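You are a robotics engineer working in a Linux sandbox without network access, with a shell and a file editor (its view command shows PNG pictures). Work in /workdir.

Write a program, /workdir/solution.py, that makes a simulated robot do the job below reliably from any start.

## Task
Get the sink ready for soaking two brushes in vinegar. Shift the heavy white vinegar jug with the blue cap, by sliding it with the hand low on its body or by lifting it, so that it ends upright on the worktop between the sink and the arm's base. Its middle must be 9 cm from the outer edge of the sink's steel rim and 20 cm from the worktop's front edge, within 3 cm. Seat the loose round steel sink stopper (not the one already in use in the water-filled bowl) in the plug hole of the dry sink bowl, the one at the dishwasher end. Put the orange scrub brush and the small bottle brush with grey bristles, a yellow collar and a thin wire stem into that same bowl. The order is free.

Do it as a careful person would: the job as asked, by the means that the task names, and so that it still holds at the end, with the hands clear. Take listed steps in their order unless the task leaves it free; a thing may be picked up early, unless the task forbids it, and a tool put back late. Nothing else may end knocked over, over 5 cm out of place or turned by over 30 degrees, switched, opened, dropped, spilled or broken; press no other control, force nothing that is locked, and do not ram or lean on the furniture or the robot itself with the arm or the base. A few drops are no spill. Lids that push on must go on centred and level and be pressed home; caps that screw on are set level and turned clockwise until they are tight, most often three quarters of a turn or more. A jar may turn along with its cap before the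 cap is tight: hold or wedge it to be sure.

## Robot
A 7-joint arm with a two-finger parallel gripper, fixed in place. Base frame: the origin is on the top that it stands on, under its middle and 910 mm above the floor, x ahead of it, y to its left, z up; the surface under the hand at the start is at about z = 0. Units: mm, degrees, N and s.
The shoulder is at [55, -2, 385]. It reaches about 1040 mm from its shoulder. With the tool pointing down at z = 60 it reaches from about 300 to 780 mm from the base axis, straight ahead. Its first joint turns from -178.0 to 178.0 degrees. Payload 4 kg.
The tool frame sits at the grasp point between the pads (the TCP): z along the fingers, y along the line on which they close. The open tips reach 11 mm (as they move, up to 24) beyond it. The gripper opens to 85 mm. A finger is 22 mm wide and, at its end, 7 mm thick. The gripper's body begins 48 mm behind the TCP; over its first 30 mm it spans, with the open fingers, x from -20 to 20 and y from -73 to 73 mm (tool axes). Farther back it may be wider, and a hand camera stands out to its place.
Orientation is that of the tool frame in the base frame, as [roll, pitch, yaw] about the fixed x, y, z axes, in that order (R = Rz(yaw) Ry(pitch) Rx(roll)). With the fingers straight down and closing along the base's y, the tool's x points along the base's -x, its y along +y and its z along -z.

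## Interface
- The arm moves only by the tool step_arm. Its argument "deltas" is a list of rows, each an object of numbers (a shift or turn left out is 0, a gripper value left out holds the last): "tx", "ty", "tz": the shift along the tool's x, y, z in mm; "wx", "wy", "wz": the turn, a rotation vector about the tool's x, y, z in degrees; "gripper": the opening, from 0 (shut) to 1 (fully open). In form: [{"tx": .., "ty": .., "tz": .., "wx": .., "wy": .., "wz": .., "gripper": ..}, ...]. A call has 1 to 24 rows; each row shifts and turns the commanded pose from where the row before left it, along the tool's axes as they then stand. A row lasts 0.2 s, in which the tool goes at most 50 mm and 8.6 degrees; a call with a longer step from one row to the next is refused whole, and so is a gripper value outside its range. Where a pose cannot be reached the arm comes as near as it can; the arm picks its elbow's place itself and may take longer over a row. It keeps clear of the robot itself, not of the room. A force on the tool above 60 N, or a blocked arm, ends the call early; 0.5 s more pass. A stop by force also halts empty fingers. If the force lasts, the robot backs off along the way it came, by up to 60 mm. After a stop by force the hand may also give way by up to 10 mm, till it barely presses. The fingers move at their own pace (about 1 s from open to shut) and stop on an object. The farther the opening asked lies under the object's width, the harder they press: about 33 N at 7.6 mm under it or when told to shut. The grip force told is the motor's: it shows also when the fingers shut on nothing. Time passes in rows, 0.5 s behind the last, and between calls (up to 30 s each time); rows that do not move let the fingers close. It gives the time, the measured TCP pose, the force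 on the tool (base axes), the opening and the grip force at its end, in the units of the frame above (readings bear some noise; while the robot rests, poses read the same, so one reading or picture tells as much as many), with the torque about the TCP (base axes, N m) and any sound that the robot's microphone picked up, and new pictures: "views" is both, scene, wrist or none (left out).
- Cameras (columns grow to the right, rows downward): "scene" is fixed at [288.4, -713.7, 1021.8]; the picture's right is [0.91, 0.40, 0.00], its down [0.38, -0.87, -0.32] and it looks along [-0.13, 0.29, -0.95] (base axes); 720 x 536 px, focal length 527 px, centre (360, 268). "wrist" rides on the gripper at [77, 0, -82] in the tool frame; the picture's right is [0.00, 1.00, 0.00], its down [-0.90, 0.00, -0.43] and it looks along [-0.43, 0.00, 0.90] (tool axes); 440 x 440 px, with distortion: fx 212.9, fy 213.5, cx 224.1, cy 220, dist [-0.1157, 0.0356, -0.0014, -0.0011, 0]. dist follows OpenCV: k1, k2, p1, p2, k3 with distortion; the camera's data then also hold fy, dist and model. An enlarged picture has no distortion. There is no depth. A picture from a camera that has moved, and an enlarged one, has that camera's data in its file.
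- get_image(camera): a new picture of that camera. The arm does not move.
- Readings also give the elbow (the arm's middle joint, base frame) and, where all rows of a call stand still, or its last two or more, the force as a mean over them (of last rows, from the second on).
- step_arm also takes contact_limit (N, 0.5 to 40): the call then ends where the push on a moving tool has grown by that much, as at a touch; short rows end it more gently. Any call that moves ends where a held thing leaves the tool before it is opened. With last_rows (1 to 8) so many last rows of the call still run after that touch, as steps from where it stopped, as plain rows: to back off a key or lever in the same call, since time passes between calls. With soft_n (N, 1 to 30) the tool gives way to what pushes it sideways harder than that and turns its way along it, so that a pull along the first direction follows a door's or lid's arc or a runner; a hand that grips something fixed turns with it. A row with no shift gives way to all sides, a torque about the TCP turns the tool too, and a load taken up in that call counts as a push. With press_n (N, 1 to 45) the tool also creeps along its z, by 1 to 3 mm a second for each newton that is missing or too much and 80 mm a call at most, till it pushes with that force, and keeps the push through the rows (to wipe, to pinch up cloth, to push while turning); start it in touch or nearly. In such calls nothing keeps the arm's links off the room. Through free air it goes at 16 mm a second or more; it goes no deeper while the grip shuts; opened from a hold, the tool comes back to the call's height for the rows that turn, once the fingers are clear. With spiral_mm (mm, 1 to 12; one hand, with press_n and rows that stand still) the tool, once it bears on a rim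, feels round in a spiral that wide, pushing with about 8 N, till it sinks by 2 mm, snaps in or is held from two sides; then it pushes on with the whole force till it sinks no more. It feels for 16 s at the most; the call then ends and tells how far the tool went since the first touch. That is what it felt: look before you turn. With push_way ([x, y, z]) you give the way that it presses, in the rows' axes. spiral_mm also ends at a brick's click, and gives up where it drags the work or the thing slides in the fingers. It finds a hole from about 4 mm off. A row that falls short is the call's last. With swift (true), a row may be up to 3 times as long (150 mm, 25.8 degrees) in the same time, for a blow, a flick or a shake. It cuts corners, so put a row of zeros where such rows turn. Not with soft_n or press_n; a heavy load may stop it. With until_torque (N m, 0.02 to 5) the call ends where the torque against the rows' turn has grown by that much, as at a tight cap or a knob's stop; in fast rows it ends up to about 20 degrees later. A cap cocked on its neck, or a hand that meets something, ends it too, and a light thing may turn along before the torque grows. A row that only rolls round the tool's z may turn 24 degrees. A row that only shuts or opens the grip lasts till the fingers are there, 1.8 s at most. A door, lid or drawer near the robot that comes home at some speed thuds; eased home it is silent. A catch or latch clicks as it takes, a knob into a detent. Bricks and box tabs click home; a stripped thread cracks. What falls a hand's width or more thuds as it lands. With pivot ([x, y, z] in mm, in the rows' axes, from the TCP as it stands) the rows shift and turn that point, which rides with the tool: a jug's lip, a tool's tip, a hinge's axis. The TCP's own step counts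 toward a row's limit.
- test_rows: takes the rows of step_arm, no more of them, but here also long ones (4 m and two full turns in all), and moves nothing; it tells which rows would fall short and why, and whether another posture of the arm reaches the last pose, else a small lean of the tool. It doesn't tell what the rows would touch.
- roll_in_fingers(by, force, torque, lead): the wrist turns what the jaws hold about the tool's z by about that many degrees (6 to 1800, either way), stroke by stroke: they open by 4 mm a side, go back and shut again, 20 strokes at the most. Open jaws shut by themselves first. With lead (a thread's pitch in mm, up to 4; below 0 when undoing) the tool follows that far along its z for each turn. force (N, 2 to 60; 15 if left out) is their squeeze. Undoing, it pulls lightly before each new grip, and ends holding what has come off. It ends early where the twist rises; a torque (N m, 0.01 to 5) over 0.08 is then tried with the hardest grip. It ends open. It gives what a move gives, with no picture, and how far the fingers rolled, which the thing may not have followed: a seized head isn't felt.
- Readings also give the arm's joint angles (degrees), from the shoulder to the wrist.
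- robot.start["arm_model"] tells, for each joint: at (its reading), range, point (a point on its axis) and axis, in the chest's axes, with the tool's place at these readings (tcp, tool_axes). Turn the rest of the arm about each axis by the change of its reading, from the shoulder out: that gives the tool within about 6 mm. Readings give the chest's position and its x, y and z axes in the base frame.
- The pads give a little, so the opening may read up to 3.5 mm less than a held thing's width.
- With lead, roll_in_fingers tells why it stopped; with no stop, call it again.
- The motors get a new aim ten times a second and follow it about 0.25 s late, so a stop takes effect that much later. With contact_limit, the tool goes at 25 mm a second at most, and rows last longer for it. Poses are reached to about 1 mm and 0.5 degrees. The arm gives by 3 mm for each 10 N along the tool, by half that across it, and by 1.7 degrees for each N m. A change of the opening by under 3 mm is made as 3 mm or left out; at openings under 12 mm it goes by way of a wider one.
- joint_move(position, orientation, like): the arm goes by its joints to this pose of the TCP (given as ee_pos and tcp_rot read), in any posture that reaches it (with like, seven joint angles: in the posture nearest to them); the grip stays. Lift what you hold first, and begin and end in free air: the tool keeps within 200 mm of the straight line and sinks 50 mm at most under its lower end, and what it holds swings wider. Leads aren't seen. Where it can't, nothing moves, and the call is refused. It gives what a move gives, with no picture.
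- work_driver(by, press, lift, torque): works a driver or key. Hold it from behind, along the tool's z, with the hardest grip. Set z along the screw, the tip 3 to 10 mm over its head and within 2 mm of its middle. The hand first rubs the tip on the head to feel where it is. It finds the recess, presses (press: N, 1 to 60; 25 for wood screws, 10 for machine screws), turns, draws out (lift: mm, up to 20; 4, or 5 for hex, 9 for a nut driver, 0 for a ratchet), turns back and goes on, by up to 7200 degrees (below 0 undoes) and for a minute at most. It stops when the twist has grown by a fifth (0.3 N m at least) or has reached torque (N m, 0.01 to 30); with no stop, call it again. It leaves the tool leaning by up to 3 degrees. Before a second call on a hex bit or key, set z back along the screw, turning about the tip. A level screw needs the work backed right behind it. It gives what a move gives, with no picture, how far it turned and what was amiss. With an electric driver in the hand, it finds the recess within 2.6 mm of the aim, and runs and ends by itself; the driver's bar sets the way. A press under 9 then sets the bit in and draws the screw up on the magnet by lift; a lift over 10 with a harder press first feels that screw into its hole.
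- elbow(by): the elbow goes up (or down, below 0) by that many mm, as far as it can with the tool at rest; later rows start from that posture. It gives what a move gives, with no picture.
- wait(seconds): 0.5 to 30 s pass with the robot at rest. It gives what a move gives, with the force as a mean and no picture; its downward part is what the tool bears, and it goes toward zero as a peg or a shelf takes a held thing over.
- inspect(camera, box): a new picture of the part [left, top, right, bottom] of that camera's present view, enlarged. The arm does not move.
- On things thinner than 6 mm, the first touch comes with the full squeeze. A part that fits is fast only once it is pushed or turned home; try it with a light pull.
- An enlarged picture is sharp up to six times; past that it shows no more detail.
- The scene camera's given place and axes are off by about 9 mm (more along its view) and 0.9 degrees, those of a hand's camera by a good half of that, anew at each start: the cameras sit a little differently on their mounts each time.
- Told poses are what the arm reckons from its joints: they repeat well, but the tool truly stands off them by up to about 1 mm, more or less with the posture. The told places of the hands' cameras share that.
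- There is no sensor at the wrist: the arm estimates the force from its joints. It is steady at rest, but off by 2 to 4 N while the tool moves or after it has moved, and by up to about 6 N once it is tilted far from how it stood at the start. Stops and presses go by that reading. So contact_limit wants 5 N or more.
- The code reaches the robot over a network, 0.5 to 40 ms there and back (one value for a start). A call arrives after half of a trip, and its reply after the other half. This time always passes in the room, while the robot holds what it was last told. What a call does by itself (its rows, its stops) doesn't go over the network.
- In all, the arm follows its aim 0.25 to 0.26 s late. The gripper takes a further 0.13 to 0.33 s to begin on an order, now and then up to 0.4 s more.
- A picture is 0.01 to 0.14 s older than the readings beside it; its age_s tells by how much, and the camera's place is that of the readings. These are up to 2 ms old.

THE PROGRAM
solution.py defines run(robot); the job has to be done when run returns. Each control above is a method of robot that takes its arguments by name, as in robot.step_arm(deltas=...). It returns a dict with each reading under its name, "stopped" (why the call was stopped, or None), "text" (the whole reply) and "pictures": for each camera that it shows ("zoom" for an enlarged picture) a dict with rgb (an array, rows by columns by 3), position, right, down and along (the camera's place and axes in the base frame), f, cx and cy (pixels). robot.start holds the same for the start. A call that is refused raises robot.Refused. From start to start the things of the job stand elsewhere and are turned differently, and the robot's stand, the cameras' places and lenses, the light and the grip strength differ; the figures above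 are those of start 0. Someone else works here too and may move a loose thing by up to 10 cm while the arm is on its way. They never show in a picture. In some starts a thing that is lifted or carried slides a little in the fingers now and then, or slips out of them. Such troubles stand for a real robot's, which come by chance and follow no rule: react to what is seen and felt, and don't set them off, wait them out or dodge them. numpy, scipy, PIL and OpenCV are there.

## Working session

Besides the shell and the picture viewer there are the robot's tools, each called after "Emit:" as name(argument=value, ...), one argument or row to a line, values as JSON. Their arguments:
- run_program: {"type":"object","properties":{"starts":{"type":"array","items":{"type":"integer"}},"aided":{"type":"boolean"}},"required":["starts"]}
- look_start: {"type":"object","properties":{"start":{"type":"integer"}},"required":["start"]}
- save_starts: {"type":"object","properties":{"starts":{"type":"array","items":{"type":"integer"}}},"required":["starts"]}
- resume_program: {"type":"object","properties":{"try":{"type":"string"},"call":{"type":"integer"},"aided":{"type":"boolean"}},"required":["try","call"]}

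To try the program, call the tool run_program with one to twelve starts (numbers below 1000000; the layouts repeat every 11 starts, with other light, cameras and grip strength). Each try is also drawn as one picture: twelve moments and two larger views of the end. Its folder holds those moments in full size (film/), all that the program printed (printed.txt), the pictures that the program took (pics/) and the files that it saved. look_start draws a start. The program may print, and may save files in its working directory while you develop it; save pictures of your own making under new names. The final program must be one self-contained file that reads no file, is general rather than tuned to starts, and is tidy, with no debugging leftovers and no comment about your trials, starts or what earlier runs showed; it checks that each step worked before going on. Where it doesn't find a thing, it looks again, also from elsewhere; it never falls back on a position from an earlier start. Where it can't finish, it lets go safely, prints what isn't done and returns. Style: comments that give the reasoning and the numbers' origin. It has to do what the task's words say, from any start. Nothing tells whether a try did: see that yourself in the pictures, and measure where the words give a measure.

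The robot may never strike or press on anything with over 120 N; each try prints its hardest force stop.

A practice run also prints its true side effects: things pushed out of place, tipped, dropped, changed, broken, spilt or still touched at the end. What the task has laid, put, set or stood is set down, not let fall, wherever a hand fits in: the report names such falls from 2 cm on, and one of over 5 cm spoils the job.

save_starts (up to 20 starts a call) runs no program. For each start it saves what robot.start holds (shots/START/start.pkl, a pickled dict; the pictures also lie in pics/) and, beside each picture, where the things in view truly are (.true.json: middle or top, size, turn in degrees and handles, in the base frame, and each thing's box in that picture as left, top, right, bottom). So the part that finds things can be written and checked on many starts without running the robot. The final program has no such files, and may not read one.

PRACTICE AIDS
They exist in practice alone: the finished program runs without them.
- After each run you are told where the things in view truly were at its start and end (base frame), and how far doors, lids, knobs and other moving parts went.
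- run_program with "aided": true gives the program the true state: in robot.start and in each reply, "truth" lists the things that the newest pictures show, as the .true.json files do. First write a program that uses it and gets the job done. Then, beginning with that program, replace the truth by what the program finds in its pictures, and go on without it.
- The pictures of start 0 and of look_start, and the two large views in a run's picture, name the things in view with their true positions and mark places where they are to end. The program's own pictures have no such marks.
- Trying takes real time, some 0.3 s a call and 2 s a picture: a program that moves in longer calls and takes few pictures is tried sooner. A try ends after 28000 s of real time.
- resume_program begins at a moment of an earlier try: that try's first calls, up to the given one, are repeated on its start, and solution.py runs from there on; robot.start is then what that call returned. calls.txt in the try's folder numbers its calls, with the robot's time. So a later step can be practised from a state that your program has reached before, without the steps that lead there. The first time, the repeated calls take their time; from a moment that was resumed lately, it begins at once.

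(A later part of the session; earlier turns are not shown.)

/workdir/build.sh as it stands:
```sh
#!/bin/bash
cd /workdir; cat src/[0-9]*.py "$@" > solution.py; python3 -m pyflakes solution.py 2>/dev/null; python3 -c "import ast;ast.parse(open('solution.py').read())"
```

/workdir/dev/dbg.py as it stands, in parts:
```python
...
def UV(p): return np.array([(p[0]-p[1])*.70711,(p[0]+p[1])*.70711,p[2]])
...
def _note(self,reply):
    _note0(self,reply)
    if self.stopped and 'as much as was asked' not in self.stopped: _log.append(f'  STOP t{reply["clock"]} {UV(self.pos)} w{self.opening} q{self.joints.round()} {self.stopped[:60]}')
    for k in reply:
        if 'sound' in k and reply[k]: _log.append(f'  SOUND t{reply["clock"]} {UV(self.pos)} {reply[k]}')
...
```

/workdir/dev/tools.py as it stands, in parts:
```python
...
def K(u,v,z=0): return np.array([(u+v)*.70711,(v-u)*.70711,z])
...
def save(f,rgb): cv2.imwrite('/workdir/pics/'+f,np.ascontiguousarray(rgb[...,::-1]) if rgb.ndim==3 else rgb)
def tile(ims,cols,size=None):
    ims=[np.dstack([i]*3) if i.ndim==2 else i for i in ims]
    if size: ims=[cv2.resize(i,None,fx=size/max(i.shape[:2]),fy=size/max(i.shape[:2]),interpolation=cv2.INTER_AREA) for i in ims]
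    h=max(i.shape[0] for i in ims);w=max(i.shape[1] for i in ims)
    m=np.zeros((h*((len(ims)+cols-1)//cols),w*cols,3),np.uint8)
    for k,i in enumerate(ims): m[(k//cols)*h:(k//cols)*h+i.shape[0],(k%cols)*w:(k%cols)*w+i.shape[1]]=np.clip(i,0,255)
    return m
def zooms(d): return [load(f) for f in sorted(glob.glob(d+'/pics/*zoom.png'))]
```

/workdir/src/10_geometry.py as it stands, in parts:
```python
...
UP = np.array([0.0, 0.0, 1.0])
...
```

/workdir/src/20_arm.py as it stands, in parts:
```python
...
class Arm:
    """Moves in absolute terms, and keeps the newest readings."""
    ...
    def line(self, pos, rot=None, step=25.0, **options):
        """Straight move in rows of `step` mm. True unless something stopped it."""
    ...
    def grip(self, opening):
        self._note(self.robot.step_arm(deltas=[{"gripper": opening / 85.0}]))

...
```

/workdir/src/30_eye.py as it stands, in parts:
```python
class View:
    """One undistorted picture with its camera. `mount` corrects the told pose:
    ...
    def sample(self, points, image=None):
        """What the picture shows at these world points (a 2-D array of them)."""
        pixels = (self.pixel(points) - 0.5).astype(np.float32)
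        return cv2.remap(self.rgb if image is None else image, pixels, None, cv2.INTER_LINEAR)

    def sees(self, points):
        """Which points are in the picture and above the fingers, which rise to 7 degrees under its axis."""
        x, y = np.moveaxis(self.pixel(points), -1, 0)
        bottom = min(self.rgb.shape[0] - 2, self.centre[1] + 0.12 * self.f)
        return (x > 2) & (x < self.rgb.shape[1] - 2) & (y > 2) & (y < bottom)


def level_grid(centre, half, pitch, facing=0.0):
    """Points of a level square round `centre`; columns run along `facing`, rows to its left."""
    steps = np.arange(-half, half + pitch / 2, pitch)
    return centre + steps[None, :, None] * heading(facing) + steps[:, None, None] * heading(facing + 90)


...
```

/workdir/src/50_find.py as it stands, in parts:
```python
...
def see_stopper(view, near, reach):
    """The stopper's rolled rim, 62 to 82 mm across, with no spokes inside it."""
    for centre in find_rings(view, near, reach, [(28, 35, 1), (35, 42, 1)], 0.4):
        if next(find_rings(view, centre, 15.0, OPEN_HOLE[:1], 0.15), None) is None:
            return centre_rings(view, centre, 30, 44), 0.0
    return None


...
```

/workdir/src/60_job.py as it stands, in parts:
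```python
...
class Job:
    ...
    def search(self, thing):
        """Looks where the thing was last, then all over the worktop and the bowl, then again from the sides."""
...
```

```bash
cd /workdir; cat src/50_find.py; cat dev/dbg.py; cat dev/tools.py; ls dev runs
```

```text
class Plan:
    """A picture redrawn as seen from straight above, true to scale at the height of `centre`."""

    def __init__(self, view, centre, half):
        self.pitch = float(np.clip(np.linalg.norm(centre - view.pos) / view.f, 0.4, 2.0))
        self.grid = level_grid(centre, half, self.pitch)
        self.valid = view.sees(self.grid)
        self.rgb = view.sample(self.grid)

    def point(self, column, row):
        return self.grid[0, 0] + self.pitch * np.array([column, row, 0.0])

    def colours(self):
        """Smoothed red, green and blue; the offset keeps their ratios calm in the dark."""
        return np.moveaxis(blur(self.rgb.astype(np.float32), 0.8) + 8.0, -1, 0)

    def blobs(self, mask, least):
        """The world points of each patch of the mask that covers `least` square mm."""
        count, labels, stats, _ = cv2.connectedComponentsWithStats((mask & self.valid).astype(np.uint8))
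        return [self.grid[labels == k] for k in range(1, count)
                if stats[k, cv2.CC_STAT_AREA] * self.pitch ** 2 >= least]


def long_axis(points):
    """Middle of a patch, its long direction, and each point's place along and across that."""
    middle = points.mean(axis=0)
    axis = np.r_[np.linalg.eigh(np.cov((points - middle)[:, :2].T))[1][:, 1], 0.0]
    return middle, axis, (points - middle) @ axis, (points - middle) @ np.cross(UP, axis)


def fan(view, image, centre, ways, along, across):
    """The image on a strip (along x across, mm) for each bearing out from `centre`."""
    return np.array([view.sample(centre + np.asarray(along)[:, None, None] * heading(way)
                                 + np.asarray(across)[None, :, None] * heading(way + 90), image)
                     for way in ways])


def edge_slopes(plan):
    """Each point's change of brightness as a complex number, 0 outside the picture."""
    image = blur(np.log(grey(plan.rgb) + 20.0), 1.0)
    slope = cv2.Sobel(image, cv2.CV_32F, 1, 0) + 1j * cv2.Sobel(image, cv2.CV_32F, 0, 1)
    return slope * ndimage.binary_erosion(plan.valid, iterations=4)


def find_rings(view, near, reach, bands, least):
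    """Centres, best first, of bands (inner, outer, sign) of round (+1) or spoke-like (-1) edges.

    Only the edges' directions count, since steel is as bright or as dark as what it mirrors.
    A perfect pattern scores 1 and clutter about 0; centres that score under `least` are left out.
    """
    outer = max(band[1] for band in bands)
    plan = Plan(view, near, reach + outer)
    slope = edge_slopes(plan)
    edges = slope ** 2 / (np.abs(slope) ** 2 + 0.1 ** 2)
    steps = np.arange(-int(outer / plan.pitch), int(outer / plan.pitch) + 1) * plan.pitch
    spoke = steps[None, :] + 1j * steps[:, None]
    scores = np.ones(slope.shape)
    for inner, outer, sign in bands:
        band = (np.abs(spoke) >= inner) & (np.abs(spoke) <= outer)
        wanted = sign * band * np.exp(2j * np.angle(spoke)) / band.sum()
        agreement = sum(cv2.filter2D(part(edges), -1, part(wanted), borderType=cv2.BORDER_CONSTANT)
                        for part in (np.real, np.imag))
        seen = cv2.filter2D(plan.valid.astype(np.float32), -1, band / band.sum(), borderType=cv2.BORDER_CONSTANT)
        scores = np.minimum(scores, agreement / np.maximum(seen, 0.7))
    scores[np.abs(plan.grid - near).max(axis=-1) > reach] = -1.0
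    while scores.max() > least:
        centre = plan.point(*cv2.minMaxLoc(scores)[3])
        scores[np.linalg.norm(plan.grid - centre, axis=-1) < outer] = -1.0
        yield centre


def centre_rings(view, centre, inner, outer):
    """Refines a centre: the normals of round edges all pass through the true one."""
    plan = Plan(view, centre, outer + 15.0)
    slope = edge_slopes(plan).ravel()
    points, strength = plan.grid.reshape(-1, 3)[:, :2], np.abs(slope)
    tangents = np.column_stack([-slope.imag, slope.real]) / (strength[:, None] + 1e-6)
    for tolerance in np.geomspace(10.0, 2.0, 12):
        radius = np.linalg.norm(points - centre[:2], axis=1)
        miss = np.sum(tangents * (points - centre[:2]), axis=1)
        weight = (radius > inner) * (radius < outer) * np.minimum(strength, 1.0) / (1 + (miss / tolerance) ** 2) ** 2
        weighted = tangents.T * weight
        centre = centre + np.r_[np.linalg.lstsq(weighted @ tangents, weighted @ miss, rcond=None)[0], 0.0]
    return centre


# Each finder is given a view, a place to search round (at the height to assume) and how far to
# search. It returns the point to grip or aim at and the thing's bearing, or None.

OPEN_HOLE = [(13, 24, -1), (34, 59, 1)]  # the strainer's spokes within the flange, 114 mm across


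def see_flange(view, near, reach):
    """The plug hole's steel flange, whether or not the stopper is in."""
    for centre in find_rings(view, near, reach, [(44, 59, 1)], 0.35):
        return centre_rings(view, centre, 51, 61), 0.0
    return None


def see_open_hole(view, near, reach):
    """The strainer's spokes tell the open hole from the stopped one of the other bowl."""
    for centre in find_rings(view, near, reach, OPEN_HOLE, 0.25):
        return see_flange(view, centre, 15.0)
    return None


def see_stopper(view, near, reach):
    """The stopper's rolled rim, 62 to 82 mm across, with no spokes inside it."""
    for centre in find_rings(view, near, reach, [(28, 35, 1), (35, 42, 1)], 0.4):
        if next(find_rings(view, centre, 15.0, OPEN_HOLE[:1], 0.15), None) is None:
            return centre_rings(view, centre, 30, 44), 0.0
    return None


def see_scrub_brush(view, near, reach):
    """The thickest part of the orange handle, and the bearing from there to the head."""
    plan = Plan(view, near, reach + 150.0)
    red, green, blue = plan.colours()
    orange = (red > 1.6 * green) & (red > 2.2 * blue) & (red > 60)
    for points in sorted(plan.blobs(orange, 900.0), key=len, reverse=True):
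        middle, axis, along, across = long_axis(points)
        # 167 mm long, or 110 where the bristles hide the head.
        if not (95 < np.ptp(along) < 200 and np.ptp(across) < 45):
            continue
        if np.sum(along > along.max() - 55) > np.sum(along < along.min() + 55):
            axis, along = -axis, -along
        from_butt = along - along.min()
        grip = points[np.abs(from_butt - 40.0) < 5].mean(axis=0)
        if np.abs(grip - near).max() < reach:
            return grip, bearing(points[np.abs(from_butt - 75.0) < 5].mean(axis=0)
                                 - points[np.abs(from_butt - 20.0) < 5].mean(axis=0))
    return None


def see_bottle_brush(view, near, reach):
    """The yellow collar, and the bearing from there along the wire stem."""
    plan = Plan(view, near, reach + 15.0)
    red, green, blue = plan.colours()
    yellow = (green > 1.6 * blue) & (red > green) & (red < 1.55 * green) & (red > 50)
    yellow = cv2.morphologyEx(yellow.astype(np.uint8), cv2.MORPH_CLOSE, np.ones((5, 5), np.uint8)) > 0
    image = np.log(grey(view.rgb) + 20.0)
    best, found = 0.0, None
    for points in plan.blobs(yellow, 25.0):
        collar, axis, along, across = long_axis(points)
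        if not (8 < np.ptp(along) < 24 and np.ptp(across) < 11):  # it measures 16 by 6 mm
            continue
        # The stem is a line that differs from both its sides, in line with the collar.
        ways = bearing(axis) + np.r_[-20:20:0.5, 160:200:0.5]
        left, line, right = np.moveaxis(fan(view, image, collar, ways, np.arange(14, 70), [-2.5, 0, 2.5]), -1, 0)
        wire = np.median(np.minimum(np.abs(line - left), np.abs(line - right)), axis=1)
        # The bristles are the roughest thing in sight and lie at the collar's other end.
        ends = fan(view, image, collar, bearing(axis) + np.array([180, 0]), np.arange(15, 50), np.arange(-10, 11))
        rough = np.median(np.abs(np.diff(ends, axis=1)), axis=(1, 2))
        end = int(np.argmax(rough))
        half = slice(80 * end, 80 * end + 80)
        score = min(wire[half].max(), rough[end])
        if score > max(best, 0.04):
            best, found = score, (collar, wrap(ways[half][np.argmax(wire[half])]))
    return found


def see_jug(view, near, reach):
    """The top of the blue cap, and the bearing from there to the handle."""
    plan = Plan(view, near, reach + 40.0)
    red, green, blue = plan.colours()
    # The cap is a violet blue; sponges and tiles are greener.
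    cap = (blue > 1.5 * green) & (blue > 1.5 * red) & (green < 1.6 * red)
    for points in sorted(plan.blobs(cap, 1000.0), key=len, reverse=True):
        _, _, along, across = long_axis(points)
        filled = len(points) * plan.pitch ** 2 / (np.ptp(along) * np.ptp(across))
        if not (38 < np.ptp(across) < 56 and np.ptp(along) < 70 and filled > 0.68):  # 46 mm across
            continue
        # The cap's side shows toward the camera only, so its far edge is the top's.
        middle = points.mean(axis=0)
        away = unit(flat(middle - view.pos) + 1e-6)
        top = middle + away * (np.max((points - middle) @ away) - np.ptp(points @ np.cross(UP, away)) / 2)
        # The handle, 22 mm thick and 50 mm lower, is a white bar with darker worktop on both sides.
        ways = np.arange(0, 360, 4)
        strips = fan(view, view.rgb[..., 2].astype(np.float32), top - 50 * UP, ways,
                     np.arange(50, 66, 2), [-24, -20, -4, 0, 4, 20, 24]).mean(axis=1)
        bar = strips[:, 2:5].mean(axis=1) - np.maximum(strips[:, :2].mean(axis=1), strips[:, 5:].mean(axis=1))
        return top, wrap(float(ways[np.argmax(bar)]))
    return None


def crossing(sights):
    """The point nearest to all lines of sight, each given as (camera position, point on the line)."""
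    normals = [np.eye(3) - np.outer(unit(point - camera), unit(point - camera)) for camera, point in sights]
    return np.linalg.solve(sum(normals), sum(n @ camera for n, (camera, _) in zip(normals, sights)))


def edge_bearing(view, centre):
    """Bearing, to within a quarter turn, of the straight level edges that a kitchen is full of."""
    image = blur(np.log(grey(view.rgb) + 20.0), 0.8)

    def straightness(way):
        grid = level_grid(centre, 330.0, 2.0, way)
        top, seen = view.sample(grid, image), view.sees(grid)
        rows = np.diff(top, axis=0) * (seen[1:] & seen[:-1])
        columns = np.diff(top, axis=1) * (seen[:, 1:] & seen[:, :-1])
        return np.sum(rows.sum(axis=1) ** 2) + np.sum(columns.sum(axis=0) ** 2)

    rough = max(np.arange(0.0, 90.0, 1.5), key=straightness)
    return max(rough + np.arange(-1.5, 1.6, 0.25), key=straightness)


def worktop_end(views, start, way):
    """The point where the bare worktop ends, going from `start` on that bearing, or None.

    Its speckle looks the same in any two views; steel, and the floor far below, do not.
    """
    grid = level_grid(start, 260.0, 1.0, way)[200:321, 220:]
    tops = [ndimage.gaussian_filter1d(top, 0.8, axis=0) - ndimage.gaussian_filter1d(top, 4.0, axis=0)
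            for top in (grey(view.sample(grid)) for view in views)]
    seen = [ndimage.binary_erosion(view.sees(grid), iterations=8, border_value=1) for view in views]
    both, power = np.zeros((2, grid.shape[1]))
    for a, b in itertools.combinations(range(len(views)), 2):
        shared = seen[a] & seen[b]
        both += np.sum(shared * tops[a] * tops[b], axis=0)
        power += np.sum(shared * (tops[a] ** 2 + tops[b] ** 2) / 2, axis=0)
    alike = both / np.maximum(power, 1e-6)
    level = np.median(alike[:80])
    end = int(np.argmax(np.cumsum(alike - level / 2)))
    in_view = end + 12 < len(power) and power[end + 12] > 0
    return grid[60, end] if level > 0.4 and in_view else None




# ---- development tracing
import time as _time
np.set_printoptions(suppress=True,precision=1,linewidth=200)
def K(u,v,z=0): return np.array([(u+v)*.70711,(v-u)*.70711,z])
def UV(p): return np.array([(p[0]-p[1])*.70711,(p[0]+p[1])*.70711,p[2]])
_log=[]
def _fmt(x):
    if isinstance(x,Thing): return x.name
    if isinstance(x,np.ndarray) and x.shape==(3,): return str(UV(x))
    if isinstance(x,np.ndarray) and x.shape==(3,3):
        f=bearing(np.cross(x[:,1],-UP)); t=np.degrees(np.arcsin(-x[2,1])); l=turn_between(hand(f,0,t),x)[1]; return f'hand({f:.0f},{l:.0f},{t:.0f})'
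    if isinstance(x,tuple): return '('+', '.join(map(_fmt,x))+')'
    if isinstance(x,list): return f'[{len(x)}]'
    if isinstance(x,float): return f'{x:.1f}'
    if isinstance(x,Room): return f'Room {UV(x.hole)} {x.along:.1f}'
    return '.' if isinstance(x,View) else str(x)
def _trace(cls,name,extra=lambda s:''):
    f=getattr(cls,name)
    def g(self,*a,**k):
        t=_time.process_time()
        try: r=f(self,*a,**k)
        except Trouble as e:
            _log.append(f'{name}{_fmt(a[:1])} !! {e} {extra(self)}'); raise
        _log.append(f'{name}{_fmt(a[:1])} -> {_fmt(r)} {extra(self)} cpu{_time.process_time()-t:.0f}'); return r
    setattr(cls,name,g)
for _n in ('find_sink','search','take_aim','plan','put_back'): _trace(Job,_n)
_trace(Job,'survey',lambda s:f'goal {_fmt(s.jug_goal)} hole {_fmt(s.room and s.room.hole)} mount {s.eye.mount}')
_trace(Job,'feel_down',lambda s:f'F{UV(s.arm.force)} w{s.arm.opening} el{UV(s.arm.chain.forward(s.arm.joints)[2][3]).round()}')
_g=Arm.grip
def _grip(self,w):
    _g(self,w)
    if w==0: _log.append(f'  shut w{self.opening} at {UV(self.pos)}')
Arm.grip=_grip
_note0=Arm._note
def _note(self,reply):
    _note0(self,reply)
    if self.stopped and 'as much as was asked' not in self.stopped: _log.append(f'  STOP t{reply["clock"]} {UV(self.pos)} w{self.opening} q{self.joints.round()} {self.stopped[:60]}')
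    for k in reply:
        if 'sound' in k and reply[k]: _log.append(f'  SOUND t{reply["clock"]} {UV(self.pos)} {reply[k]}')
Arm._note=_note
_bj=Arm.by_joints
def _by_joints(self,goal,pose=None):
    r=_bj(self,goal,pose)
    if r and np.abs(self.joints-goal).max()>15: _log.append(f'  POSTURE {goal} got {self.joints}')
    return r
Arm.by_joints=_by_joints
_run=run
def run(robot):
    try: _run(robot)
    finally: open('trace.txt','w').write('\n'.join(_log)+'\n')
import sys,json,glob,pickle,time,numpy as np,cv2
np.set_printoptions(suppress=True,precision=1,linewidth=160)
for _f in sorted(glob.glob('/workdir/src/[0-9]*.py')): exec(compile(open(_f).read(),_f,'exec'))
def K(u,v,z=0): return np.array([(u+v)*.70711,(v-u)*.70711,z])
def UV(p): return np.array([(p[0]-p[1])*.70711,(p[0]+p[1])*.70711,p[2]])
def load(f):
    d=json.load(open(f[:-4]+'.json')); d={k:(np.array(v) if isinstance(v,list) else v) for k,v in d.items()}
    d['rgb']=cv2.imread(f)[...,::-1].copy(); return d
def start(i): return pickle.load(open(f'/workdir/shots/{i}/start.pkl','rb'))
def save(f,rgb): cv2.imwrite('/workdir/pics/'+f,np.ascontiguousarray(rgb[...,::-1]) if rgb.ndim==3 else rgb)
def tile(ims,cols,size=None):
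    ims=[np.dstack([i]*3) if i.ndim==2 else i for i in ims]
    if size: ims=[cv2.resize(i,None,fx=size/max(i.shape[:2]),fy=size/max(i.shape[:2]),interpolation=cv2.INTER_AREA) for i in ims]
    h=max(i.shape[0] for i in ims);w=max(i.shape[1] for i in ims)
    m=np.zeros((h*((len(ims)+cols-1)//cols),w*cols,3),np.uint8)
    for k,i in enumerate(ims): m[(k//cols)*h:(k//cols)*h+i.shape[0],(k%cols)*w:(k%cols)*w+i.shape[1]]=np.clip(i,0,255)
    return m
def zooms(d): return [load(f) for f in sorted(glob.glob(d+'/pics/*zoom.png'))]
dev:
dbg.py
e1.py
e2.py
e3.py
e4.py
e5.py
e6.py
e7.py
hdr.py
kin.py
mounts.pkl
old_arm.py
rep.py
slip.py
t1.py
t10.py
t11.py
t12.py
t13.py
t14.py
t15.py
t2.py
t20.py
t21.py
t22.py
t23.py
t24.py
t3.py
t4.py
t5.py
t6.py
t7.py
t8.py
t9.py
tools.py
unf.py

runs:
002_start1
003_start3
003_start4
003_start6
004_start8
005_start8
006_start3
007_start0
007_start7
010_start0
010_start2
010_start25
010_start4
010_start6
010_start9
011_start6
012_start0
012_start2
012_start25
012_start4
012_start9
013_start3
014_start3
015_start3
016_start1
016_start3
017_start0
017_start2
017_start4
017_start5
017_start6
017_start7
018_start10
018_start11
018_start6
018_start7
018_start8
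018_start9
019_start12
019_start13
019_start14
019_start15
019_start16
019_start17
019_start18
019_start19
020_start16
021_start12
021_start16
021_start20
021_start21
021_start22
021_start23
021_start24
021_start26
023_start23
024_start23
024_start27
024_start28
024_start29
024_start30
024_start31
024_start32
024_start33
024_start34
024_start35
024_start36
024_start37
```

```bash
cd /workdir; for r in 024_start36 024_start32 021_start20; do echo == $r; cut -c1-200 runs/$r/trace.txt | head -24; done; sed -n 1,80p runs/024_start36/calls.txt | cut -c1-150; cat dev/t24.py; cat dev/slip.py
```

```text
== 024_start36
find_sink() -> Room [ 741.8 -170.1 -159. ] -45.0  cpu4
  POSTURE [-74.8  -9.7   0.  101.7  -2.3  78.3  13.1] got [-98.8 -10.1 -18.3 101.3  -6.6  78.7  19.5]
search(vinegar jug) -> ([ 333.6 -132.8  317. ], 24.0)  cpu0
survey() -> None goal [459.8 -63.1   0. ] hole [ 751.6 -162.1 -159. ] mount [ 0.8  0.4 -1.4 -8.1  0.9 14.3] cpu12
search(sink stopper) -> ([ 522.1 -324.3   14. ], 0.0)  cpu0
plan(sink stopper) -> (hand(-77,18,-0), [ 743.6 -160.4 -136.8], hand(-57,18,-0))  cpu0
take_aim(sink stopper) -> ([ 524.8 -325.    14. ], 0.0)  cpu1
feel_down([ 517.9 -320.7   39.2]) -> -0.8 F[ 1.6 -0.3  0.8] w28.4 el[ 314. -188.  610.] cpu0
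  shut w16.4 at [ 518.7 -321.3   39.3]
feel_down([ 743.6 -160.4 -136.8]) -> 7.1 F[ 0.8 -0.5  0.8] w16.0 el[444. -83. 394.] cpu0
search(scrub brush) -> ([ 476.9 -395.1   10. ], 135.6)  cpu0
plan(scrub brush) -> (hand(136,10,6), [ 688.3  -52.1 -130.2], hand(-45,10,-0))  cpu0
take_aim(scrub brush) -> ([ 478.4 -397.8   19.6], 135.4)  cpu0
feel_down([ 481.7 -395.8   38.2]) -> 9.4 F[-0.1  0.9  0.9] w36.0 el[ 343. -206.  542.] cpu0
  shut w22.8 at [ 483.  -395.6   47.9]
feel_down([ 688.3  -52.1 -130.2]) -> 0.9 F[ 1.  -0.7 -0.5] w22.8 el[454. -31. 432.] cpu0
search(scrub brush) -> ([ 700.9  -51.8 -149. ], -46.4)  cpu0
search(bottle brush) -> ([ 405.4 -349.9   12. ], -53.0)  cpu0
plan(bottle brush) -> (hand(-53,14,-6), [ 786.3 -103.4 -132. ], hand(-60,19,-0))  cpu1
take_aim(bottle brush) -> ([ 406.  -347.5   12. ], -52.7)  cpu4
feel_down([ 412.3 -346.8   27.4]) -> -0.2 F[ 1.6 -0.3  2. ] w17.2 el[ 254. -236.  619.] cpu0
  shut w6.8 at [ 411.7 -346.8   27.2]
feel_down([ 786.3 -103.4 -132. ]) -> -2.2 F[-0.4  0.1  2.1] w6.8 el[455. -40. 364.] cpu0
search(bottle brush) -> ([ 770.8 -112.  -147. ], -55.9)  cpu0
== 024_start32
find_sink() -> Room [ 751.2 -171.2 -159. ] -44.7  cpu3
search(vinegar jug) -> ([336.4 -99.5 317. ], -148.0)  cpu0
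survey() -> None goal [459.7 -63.5   0. ] hole [ 751.3 -165.9 -159. ] mount [ 0.2 -0.3 -0.6 -0.2  4.1 -3.1] cpu13
search(sink stopper) -> ([ 521.7 -328.1   14. ], 0.0)  cpu0
plan(sink stopper) -> (hand(-77,18,-0), [ 743.3 -164.1 -136.8], hand(-57,18,-0))  cpu0
take_aim(sink stopper) -> ([ 522.2 -328.6   14. ], 0.0)  cpu1
feel_down([ 515.3 -324.2   39.2]) -> -0.7 F[-0.2  0.5  1.1] w27.5 el[ 312. -189.  610.] cpu0
  shut w16.3 at [ 515.9 -324.3   39.6]
  STOP t92.0 [ 634.7 -164.3   51.4] w0.0 q[-66.  58.   0.  88. -12.  16.  20.] the held thing left the tool; the commanded pose is now the 
search(sink stopper) -> ([ 815.  -248.8 -145. ], 0.0)  cpu1
plan(sink stopper) !! no grip suits both where it lies and where it is to go 
search(sink stopper) -> ([ 815.6 -250.4 -145. ], 0.0)  cpu0
plan(sink stopper) !! no grip suits both where it lies and where it is to go 
search(sink stopper) -> ([ 815.  -250.1 -145. ], 0.0)  cpu0
plan(sink stopper) !! no grip suits both where it lies and where it is to go 
search(sink stopper) -> ([ 815.6 -250.4 -145. ], 0.0)  cpu1
plan(sink stopper) !! no grip suits both where it lies and where it is to go 
search(sink stopper) -> ([ 815.4 -250.6 -145. ], 0.0)  cpu0
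plan(sink stopper) !! no grip suits both where it lies and where it is to go 
search(sink stopper) -> ([ 815.8 -250.9 -145. ], 0.0)  cpu0
search(scrub brush) -> ([ 475.3 -398.3   10. ], 134.9)  cpu0
plan(scrub brush) -> (hand(135,10,6), [ 687.5  -56.2 -130.2], hand(-45,10,-0))  cpu0
take_aim(scrub brush) -> ([ 479.5 -396.1   25.4], 134.9)  cpu1
feel_down([ 482.8 -394.1   44.1]) -> 3.2 F[-2.3 -0.5  3.4] w36.0 el[ 346. -203.  541.] cpu0
== 021_start20
find_sink() -> Room [ 769.1 -165.6 -159. ] -44.7  cpu4
search(vinegar jug) -> ([343.5 -98.6 317. ], -128.0)  cpu0
survey() -> None goal [461.6 -61.    0. ] hole [ 754.8 -165.6 -159. ] mount [-0.7 -0.2  0.5  4.3  3.9 -0.1] cpu14
search(sink stopper) -> ([ 517.5 -241.3   14. ], 0.0)  cpu0
plan(sink stopper) -> (hand(-40,18,-0), [ 746.8 -163.8 -136.8], hand(-57,18,-0))  cpu0
take_aim(sink stopper) -> ([ 515.7 -240.5   14. ], 0.0)  cpu1
feel_down([ 507.5 -241.3   39.2]) -> 0.1 F[ 0.1 -0.4  0.9] w28.1 el[ 292. -202.  620.] cpu0
  shut w16.5 at [ 507.3 -241.8   40. ]
  STOP t88.8 [ 480.5 -243.9  124.3] w0.0 q[-88.  44.  -4. 105. -29.  21.  72.] stopped in row 8: the held thing left the tool; the commande
search(sink stopper) -> ([ 428.8 -167.8   14. ], 0.0)  cpu0
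plan(sink stopper) !! no grip suits both where it lies and where it is to go 
search(sink stopper) -> ([ 432.2 -167.    14. ], 0.0)  cpu0
plan(sink stopper) !! no grip suits both where it lies and where it is to go 
search(sink stopper) -> ([ 432.5 -167.3   14. ], 0.0)  cpu0
plan(sink stopper) !! no grip suits both where it lies and where it is to go 
search(sink stopper) -> ([ 432.4 -167.    14. ], 0.0)  cpu0
plan(sink stopper) !! no grip suits both where it lies and where it is to go 
search(sink stopper) -> ([ 432.1 -167.4   14. ], 0.0)  cpu0
plan(sink stopper) !! no grip suits both where it lies and where it is to go 
search(sink stopper) -> ([ 432.1 -167.    14. ], 0.0)  cpu1
search(scrub brush) -> ([ 479.1 -398.    10. ], 133.7)  cpu0
plan(scrub brush) -> (hand(134,10,6), [ 691.   -55.9 -130.2], hand(-45,10,-0))  cpu0
take_aim(scrub brush) -> ([ 479.  -396.6   28.4], 133.9)  cpu1
feel_down([ 482.4 -394.7   47.1]) -> 0.6 F[-1.5 -0.5  0.4] w35.9 el[ 349. -200.  541.] cpu0
1 1.4 s joint_move
2 2.7 s joint_move
3 4.1 s joint_move
4 8.4 s joint_move
5 10.7 s joint_move
6 10.7 s inspect
7 11.4 s inspect
8 11.9 s inspect
9 16.8 s step_arm
10 16.9 s inspect
11 18.9 s joint_move
12 20.5 s joint_move
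13 20.5 s inspect
14 25.3 s joint_move
15 25.4 s inspect
16 30.1 s joint_move
17 34.7 s joint_move
18 34.7 s inspect
19 39.5 s joint_move
20 39.5 s inspect
21 41.1 s joint_move
22 42.7 s joint_move
23 42.7 s inspect
24 44.8 s joint_move
25 46.7 s joint_move
26 48.7 s joint_move
27 48.7 s inspect
28 57.9 s joint_move
29 59.9 s joint_move
30 59.9 s inspect
31 61.2 s joint_move
32 61.2 s inspect
33 63.1 s joint_move
34 64.9 s joint_move
35 65.0 s inspect
36 67.0 s step_arm
37 69.0 s joint_move
38 69.0 s inspect
39 71.5 s joint_move
40 71.6 s inspect
41 75.2 s step_arm
42 78.1 s step_arm
43 80.9 s step_arm
44 82.2 s step_arm
45 84.3 s step_arm
46 86.0 s joint_move
47 87.5 s joint_move
48 89.7 s joint_move
49 94.8 s step_arm
50 96.4 s step_arm
51 98.7 s step_arm
52 100.0 s step_arm
53 101.7 s step_arm
54 103.1 s joint_move
55 103.2 s inspect
56 105.3 s joint_move
57 107.1 s joint_move
58 107.1 s inspect
59 109.2 s joint_move
60 109.2 s inspect
61 110.8 s step_arm
62 115.8 s joint_move
63 120.5 s joint_move
64 120.6 s inspect
65 122.2 s joint_move
66 122.3 s inspect
67 124.9 s step_arm
68 127.8 s step_arm
69 130.1 s step_arm
70 131.4 s step_arm
71 133.7 s step_arm
72 138.6 s joint_move
73 143.4 s joint_move
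74 147.8 s step_arm
75 149.3 s step_arm
76 152.1 s step_arm
77 153.2 s step_arm
78 155.1 s step_arm
79 156.9 s joint_move
80 156.9 s inspect
from tools import *
import re
H=K(753.8,-165.5,-159)
for d in sorted(glob.glob('/workdir/runs/0[12][89014]_*/')):
    try: tr=open(d+'trace.txt').read()
    except: continue
    m=re.search(r'hole \[(.*?)\] mount \[(.*?)\]',tr)
    if not m or 'None' in m.group(1): continue
    hole=K(*map(float,m.group(1).split())); mount=np.array(list(map(float,m.group(2).split())))
    out=[]
    for z in zooms(d):
        v=View(z,mount)
        dist=np.linalg.norm(v.pos-hole)
        if dist<400 and np.abs(v.pixel(hole)-220).max()<40 and abs(v.f*190/dist-440)<90:
            s=see_stopper(v,hole-3*UP,20.); f=see_flange(v,hole,20.)
            if s and f: out.append((round(float(np.linalg.norm(flat(s[0]-f[0]))),1),UV(s[0]-f[0])[:2].round(1).tolist(),round(float(np.linalg.norm(flat(f[0]-hole))),1)))
    print(d[-12:],out,UV(hole-H)[:2])


def run(robot):
    def show(r): print(r["text"][:700].replace("\n"," | "), r["stopped"]); return r
    arm=Arm(robot)
    show(robot.step_arm(deltas=[{"gripper":0.0}],views="wrist"))
    show(robot.step_arm(deltas=[{"tz":-11.25}]*8,views="both"))
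    show(robot.wait(seconds=1))
```

```bash
cd /workdir; grep -h "feel_down(\[ *7[345][0-9]\.[0-9] -1[567][0-9]\.[0-9] -13[5-9]" runs/0[12][89014]_*/trace.txt | cut -c1-80 | awk '{print $6,$7,$8}' | tr '\n' ';'; echo; cat > dev/spi.py <<'EOF'


def run(robot):
    def show(r): print(r["text"][:900].replace("\n"," | "), r["stopped"]); return r
    arm=Arm(robot); print(UV(arm.pos))
    r=show(robot.step_arm(deltas=[{}]*3,press_n=10,spiral_mm=6,push_way=(arm.rot.T@-UP).tolist()))
    arm._note(r); print(UV(arm.pos))
    arm.grip(28); arm.line(arm.pos-140*arm.rot[:,2]); print(UV(arm.pos))
    robot.get_image(camera="wrist")
EOF
./build.sh dev/dbg.py dev/spi.py
```

```text
0. -0. -1.],;0.6 F[-1.2 -0.9;0.8 F[-0.6 -0.2;0.1 F[-1.5 -0.2;1.0 F[-0.4 -0.1;0.9 F[-1.1 0.8;0.1 F[-0.9 -1.5;6.3 F[-0.8 0.6;3.2 F[-1.6 0.4;-1.3 F[-1.4 0.6;-0.4 F[-0.8 0.3;0.3 F[-4. 0.5;0.1 F[-2.6 -1.2;-0.0 F[-2.3 -0.4;-0.1 F[-0.9 -3.5;0.1 F[-2.1 0.;0.6 F[-1.3 -0.1;-0.0 F[3.2 1.2;0.4 F[-0.4 1.;-1.2 F[-1.5 0.5;0.3 F[ 1.8;-0.3 F[-1.6 0.7;0.6 F[-1.2 -0.8;0.4 F[-2.6 3.3;-0.1 F[-3.3 -2.3;0.9 F[-1.3 2.4;7.1 F[ 0.8;-0.4 F[-0.5 0.9;
```

Emit:
resume_program(
  try="024_start36",
  call=51,
)

```text
start 36: the program ran to its end; ended at 115 s after 4 calls; force stops 0; side effects: none; picture: runs/025_start36/film.png
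truly, at the start (base frame, mm): cleaning vinegar jug middle [169.0, -321.0, 157.0], turned 31.0 degrees; sink-side worktop top [293.0, -364.0, 0.0], turned 135.0 degrees; sink stopper middle [139.0, -603.0, 14.0], turned 135.0 degrees; right plug hole top [416.0, -650.0, -176.0], turned 135.0 degrees; bottle brush middle [45.0, -542.0, 15.0], turned 126.0 degrees; right sink bowl top [411.0, -672.0, -159.0], turned 135.0 degrees; scrub brush middle [25.0, -584.0, 27.0], turned 135.0 degrees; rinse aid cap middle [-36.0, -573.0, 121.0], turned 135.0 degrees; vinegar jug cap middle [149.0, -328.0, 309.0], turned 31.0 degrees; rinse aid bottle middle [-36.0, -573.0, 72.0], turned 135.0 degrees; spray bottle middle [-304.0, -262.0, 135.0], turned -135.0 degrees; dish brush middle [11.0, -680.0, 123.0], turned -45.0 degrees; golf ball middle [8.0, -617.0, 39.0], turned 135.0 degrees; crumpled plastic wrap middle [101.0, -476.0, 19.0]; sink caddy middle [-5.0, -610.0, 48.0], turned 135.0 degrees; caddy drip tray middle [-4.0, -608.0, 2.0], turned 135.0 degrees
truly, at the end (base frame, mm): cleaning vinegar jug middle [169.0, -321.0, 157.0], turned 31.0 degrees; sink stopper middle [418.0, -647.0, -162.0], turned 160.0 degrees; right plug hole top [416.0, -650.0, -176.0], turned 135.0 degrees; bottle brush middle [45.0, -542.0, 15.0], turned 126.0 degrees; right sink bowl top [411.0, -672.0, -159.0], turned 135.0 degrees; scrub brush middle [25.0, -584.0, 27.0], turned 135.0 degrees; pot brush middle [346.0, -613.0, -140.0], turned -123.0 degrees; pull-down spray head middle [401.0, -726.0, 198.0], slid to -0.0 (shut 0.0, open 60.0); soap dispenser pump middle [134.0, -738.0, 62.0], slid to -0.0 (shut 0.0, open 14.0); crumpled plastic wrap middle [101.0, -476.0, 19.0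]; foam sponge middle [114.0, -787.0, 26.0]; dish soap bottle middle [223.0, -890.0, 78.0], turned 141.0 degrees; plastic cleaning pick middle [43.0, -664.0, 20.0], turned 127.0 degrees; tap heat collar middle [343.0, -946.0, 80.0], turned to 0.0 degrees (shut 0.0, open 60.0); tap lever middle [342.0, -932.0, 132.0], turned to 0.0 degrees (shut 0.0, open 40.0); spout brush middle [69.0, -731.0, 106.0], turned -47.0 degrees
truly, parts that move: pull-down spray head slides from 0 (shut) to 60 (open) mm: -0 at the start, -0 to -0 on the way, -0 at the end; soap dispenser pump slides from 0 (shut) to 14 (open) mm: -0 at the start, -0 to -0 on the way, -0 at the end; tap heat collar turns from 0 (shut) to 60 (open) degrees: 0 at the start, 0 to 0 on the way, 0 at the end; tap lever turns from 0 (shut) to 40 (open) degrees: 0 at the start, 0 to 0 on the way, 0 at the end
[ 743.4 -161.6 -131.1]
clock: 112.1 | ee_pos: [412.1, -639.1, -137.3] | tcp_rot: [179.8, -19.1, -55.3] | ft_force: [-3.3, -4.5, 5.0] | mean force: [-0.23, -1.49, 7.81] | torque: [-0.1, -0.17, 0.13] | grip_width: 16.0 | gripper_force: 41.7 | joint angles: [-62.0, 89.2, 0.4, 49.3, -5.9, 22.7, 11.6] | elbow: [253.1, -374.1, 391.2] | joints allow a turn about the tool's z of: [220.0, -200.0] | the tool went since the first touch: [0.2, 0.3, -0.4] | chest position: [-0.1, -0.1, 384.8] | chest axes: [[1.0, 0.0, 0.0], [0.0, 1.0, -0.0001], [0.0, 0.0001, 1.0]] None
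[ 743.3 -160.5 -137.3]
[ 696.1 -146.7   -9.8]
```

```bash
cd /workdir/dev; python3 t24.py; grep -h "^survey" ../runs/0[12][89014]_*/trace.txt | sed 's/.*hole//' | cut -c1-80
```

```text
/014_start3/ [] [-1.5  2.9]
018_start10/ [(0.6, [0.5, 0.3], 0.5)] [-1.2  0.2]
018_start11/ [(0.3, [-0.2, -0.2], 0.1)] [-0.6 -0.9]
/018_start6/ [(0.5, [-0.3, 0.5], 0.2)] [-0.1  0.2]
/018_start7/ [(1.7, [1.5, -0.6], 0.9)] [ 0.9 -1.9]
/018_start8/ [(1.4, [1.3, 0.5], 0.4)] [-0.4  0.8]
/018_start9/ [(0.5, [-0.4, 0.3], 0.5)] [-0.4 -0.1]
019_start12/ [(0.6, [0.1, 0.6], 0.6)] [0.2 0. ]
019_start13/ [(1.4, [-0.1, 1.3], 0.5)] [-0.8  1.4]
019_start14/ [(0.7, [0.4, 0.5], 0.4)] [-0.6  0.2]
019_start15/ [(1.1, [-0.9, -0.7], 0.9)] [-1.3 -1.2]
019_start16/ [(1.3, [-1.3, 0.0], 0.2)] [ 0.3 -0.9]
019_start17/ [(1.7, [-0.5, 1.6], 0.9)] [-2.7  2.3]
019_start18/ [(0.5, [0.5, 0.3], 0.5)] [-1.5  0.9]
019_start19/ [(1.3, [1.1, 0.7], 0.1)] [0.4 1. ]
021_start12/ [(0.8, [-0.4, 0.7], 0.3)] [-0.3  0.1]
021_start16/ [(0.5, [-0.5, -0.1], 0.7)] [ 0.1 -0.4]
021_start20/ [] [ 1.  -0.1]
021_start21/ [(1.7, [0.9, 1.5], 0.5)] [0.  1.6]
021_start22/ [(1.5, [0.7, 1.3], 0.4)] [-0.4  1.1]
021_start24/ [(1.3, [-0.8, -1.0], 0.5)] [ 1.8 -2.5]
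021_start26/ [(0.7, [0.3, -0.6], 0.6)] [ 0.4 -1.2]
024_start23/ [(1.0, [-1.0, -0.2], 0.4)] [-0.7  0. ]
024_start27/ [(1.4, [-0.6, 1.2], 0.1)] [0.2 1.3]
024_start28/ [(1.2, [-0.6, 1.0], 0.4)] [0. 1.]
024_start29/ [(0.6, [-0.6, 0.1], 0.1)] [-0.4  0.2]
024_start30/ [(0.6, [0.3, 0.5], 0.4)] [-0.2  0.6]
024_start31/ [(1.6, [-0.8, 1.4], 0.2)] [-0.2  1.4]
024_start32/ [] [-2.5 -0.4]
024_start33/ [(1.1, [-1.0, -0.3], 0.6)] [ 0.9 -1.1]
024_start34/ [(1.3, [0.4, 1.3], 0.6)] [-1.4  2.3]
024_start35/ [(2.1, [-2.1, 0.2], 1.1)] [3.5 1. ]
024_start36/ [(4.5, [-3.1, 3.3], 0.6)] [-2.2  3.4]
024_start37/ [(1.4, [0.8, 1.2], 0.5)] [ 0.7 -0.2]
 [ 752.3 -162.6 -159. ] mount [ 0.7  0.1  0.1 -0.4  7.5 -9.8] cpu15
 [ 752.6 -165.3 -159. ] mount [1.  0.1 0.  4.5 5.2 7.3] cpu17
 [ 753.2 -166.4 -159. ] mount [-0.3 -0.3  0.3 -2.8  0.2  7. ] cpu17
 [ 753.7 -165.3 -159. ] mount [-0.2 -0.3  0.5  1.2  1.2 -1.8] cpu16
 [ 754.7 -167.4 -159. ] mount [ 0.2 -1.  -0.  -3.4  5.1 -4.3] cpu17
 [ 753.4 -164.7 -159. ] mount [ 0.1 -0.1  0.2  3.9  0.9 -0.6] cpu17
 [ 753.4 -165.6 -159. ] mount [ 0.2 -0.3  0.1  1.6  3.3  8. ] cpu18
 [ 754.  -165.5 -159. ] mount [-0.2 -0.2 -0.8 -1.6  2.7 -9.8] cpu16
 [ 753.  -164.1 -159. ] mount [ 0.2  0.  -1.2 -1.5  0.7 -0.5] cpu16
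 [ 753.2 -165.3 -159. ] mount [ -0.   -0.4  -0.8   8.2   7.  -11.5] cpu17
 [ 752.5 -166.7 -159. ] mount [ 0.8  0.1  0.2 -1.6  4.4 15. ] cpu14
 [ 754.1 -166.4 -159. ] mount [ 0.  -0.2  0.   6.3  4.7  6.5] cpu16
 [ 751.1 -163.2 -159. ] mount [ 0.5  0.2 -0.1 -4.4  7.5  5.6] cpu17
 [ 752.3 -164.6 -159. ] mount [ 0.3  0.5 -0.8  1.9  1.5  0.5] cpu15
 [ 754.2 -164.5 -159. ] mount [0.3 0.3 0.1 3.5 0.4 1. ] cpu15
 [ 753.5 -165.4 -159. ] mount [-0.1 -0.1 -0.9 -2.1  3.3 -8.6] cpu15
 [ 753.9 -165.9 -159. ] mount [ 0.2  0.1 -0.1  4.1  6.8  5.6] cpu15
 [ 754.8 -165.6 -159. ] mount [-0.7 -0.2  0.5  4.3  3.9 -0.1] cpu14
 [ 753.8 -163.9 -159. ] mount [ 0.4  0.1 -0.4 -2.5  2.3 -6.8] cpu16
 [ 753.4 -164.4 -159. ] mount [ 0.5 -0.4 -0.2  6.1  3.2  4.2] cpu14
 None mount [0. 0. 0. 0. 0. 0.]
 [ 755.6 -168.  -159. ] mount [ 0.3 -0.8 -0.6  3.5  2.6 -3.7] cpu14
 [ 754.2 -166.7 -159. ] mount [-0.  -0.3 -0.7  0.4 -0.6 -0.4] cpu12
 [ 753.1 -165.5 -159. ] mount [  0.1  -0.1  -0.4  -2.8   0.3 -10.1] cpu13
 [ 754.  -164.2 -159. ] mount [ 0.2  0.3 -0.  -4.1  2.5  9.3] cpu12
 [ 753.8 -164.5 -159. ] mount [-0.1  0.1  0.3 -1.8 -2.4  0.2] cpu13
 [ 753.4 -165.3 -159. ] mount [ 0.5 -0.3 -0.7  6.9 -4.6  5.5] cpu11
 [ 753.6 -164.9 -159. ] mount [ 0.3 -0.8 -0.2 -3.   3.2 -5.5] cpu13
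 [ 753.6 -164.1 -159. ] mount [0.6 0.  0.1 2.3 5.9 2. ] cpu12
 [ 751.3 -165.9 -159. ] mount [ 0.2 -0.3 -0.6 -0.2  4.1 -3.1] cpu13
 [ 754.7 -166.6 -159. ] mount [-0.7 -0.2 -0.5  3.7 -1.1  0.7] cpu12
 [ 752.4 -163.2 -159. ] mount [ 0.6  0.4 -0.4  0.2  2.6  7.2] cpu13
 [ 757.3 -164.5 -159. ] mount [-1.1 -0.8  1.7  2.  -7.4  2.1] cpu12
 [ 751.6 -162.1 -159. ] mount [ 0.8  0.4 -1.4 -8.1  0.9 14.3] cpu12
 [ 754.5 -165.7 -159. ] mount [ 0.7 -0.1 -0.8 -1.2  4.4 -1.9] cpu12
```

```bash
cd /workdir/dev; cat > t25.py <<'EOF'
from tools import *
import re
ims=[]
for d,p in (('021_start20',K(432,-167,14)),('024_start32',K(815.5,-250.5,-145))):
    d='/workdir/runs/'+d
    tr=open(d+'/trace.txt').read()
    m=re.search(r'hole \[(.*?)\] mount \[(.*?)\]',tr); mount=np.array(list(map(float,m.group(2).split())))
    n=0
    for z in zooms(d):
        v=View(z,mount)
        if not v.sees(p): continue
        s=see_stopper(v,p,20.)
        if s and n<3:
            n+=1
            ims.append(v.sample(level_grid(s[0],60,0.3,-45))[::-1]); print(d[-11:],UV(s[0]),UV(v.pos),v.f)
save('up.png',tile(ims,3))
EOF
python3 t25.py; grep -n "" ../runs/021_start20/calls.txt | sed -n 40,56p | tr '\n' ' '; echo; grep -n "" ../runs/024_start32/calls.txt | sed -n 42,58p| tr '\n' ' '
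```

```text
021_start20 [ 428.7 -167.6   14. ] [ 477.5 -248.1  435.9] 524.6
021_start20 [ 432.4 -166.3   14. ] [ 427.  -172.6  435.3] 524.6
021_start20 [ 432.6 -167.    14. ] [ 430.6 -171.7  435.5] 524.6
024_start32 [ 812.6 -246.4 -145. ] [ 700.6 -106.6  278.8] 524.1
024_start32 [ 815.1 -248.6 -145. ] [ 701.7 -256.7  278.7] 520.9
024_start32 [ 815.6 -250.2 -145. ] [ 703.2 -215.6  263. ] 524.1
40:40 76.2 s joint_move 41:41 76.2 s inspect 42:42 79.5 s step_arm 43:43 82.4 s step_arm 44:44 85.2 s step_arm 45:45 86.5 s step_arm 46:46 88.8 s step_arm 47:47 90.4 s step_arm 48:48 92.1 s step_arm 49:49 94.3 s joint_move 50:50 96.6 s joint_move 51:51 96.6 s inspect 52:52 98.6 s joint_move 53:53 100.2 s joint_move 54:54 100.2 s inspect 55:55 102.2 s joint_move 56:56 104.0 s joint_move 
42:42 81.8 s step_arm 43:43 84.7 s step_arm 44:44 86.1 s step_arm 45:45 88.2 s step_arm 46:46 89.9 s joint_move 47:47 91.4 s joint_move 48:48 92.0 s joint_move 49:49 93.4 s step_arm 50:50 95.3 s step_arm 51:51 96.6 s joint_move 52:52 96.7 s inspect 53:53 98.3 s joint_move 54:54 98.3 s inspect 55:55 100.1 s joint_move 56:56 100.2 s inspect 57:57 103.1 s joint_move 58:58 103.1 s inspect 
```

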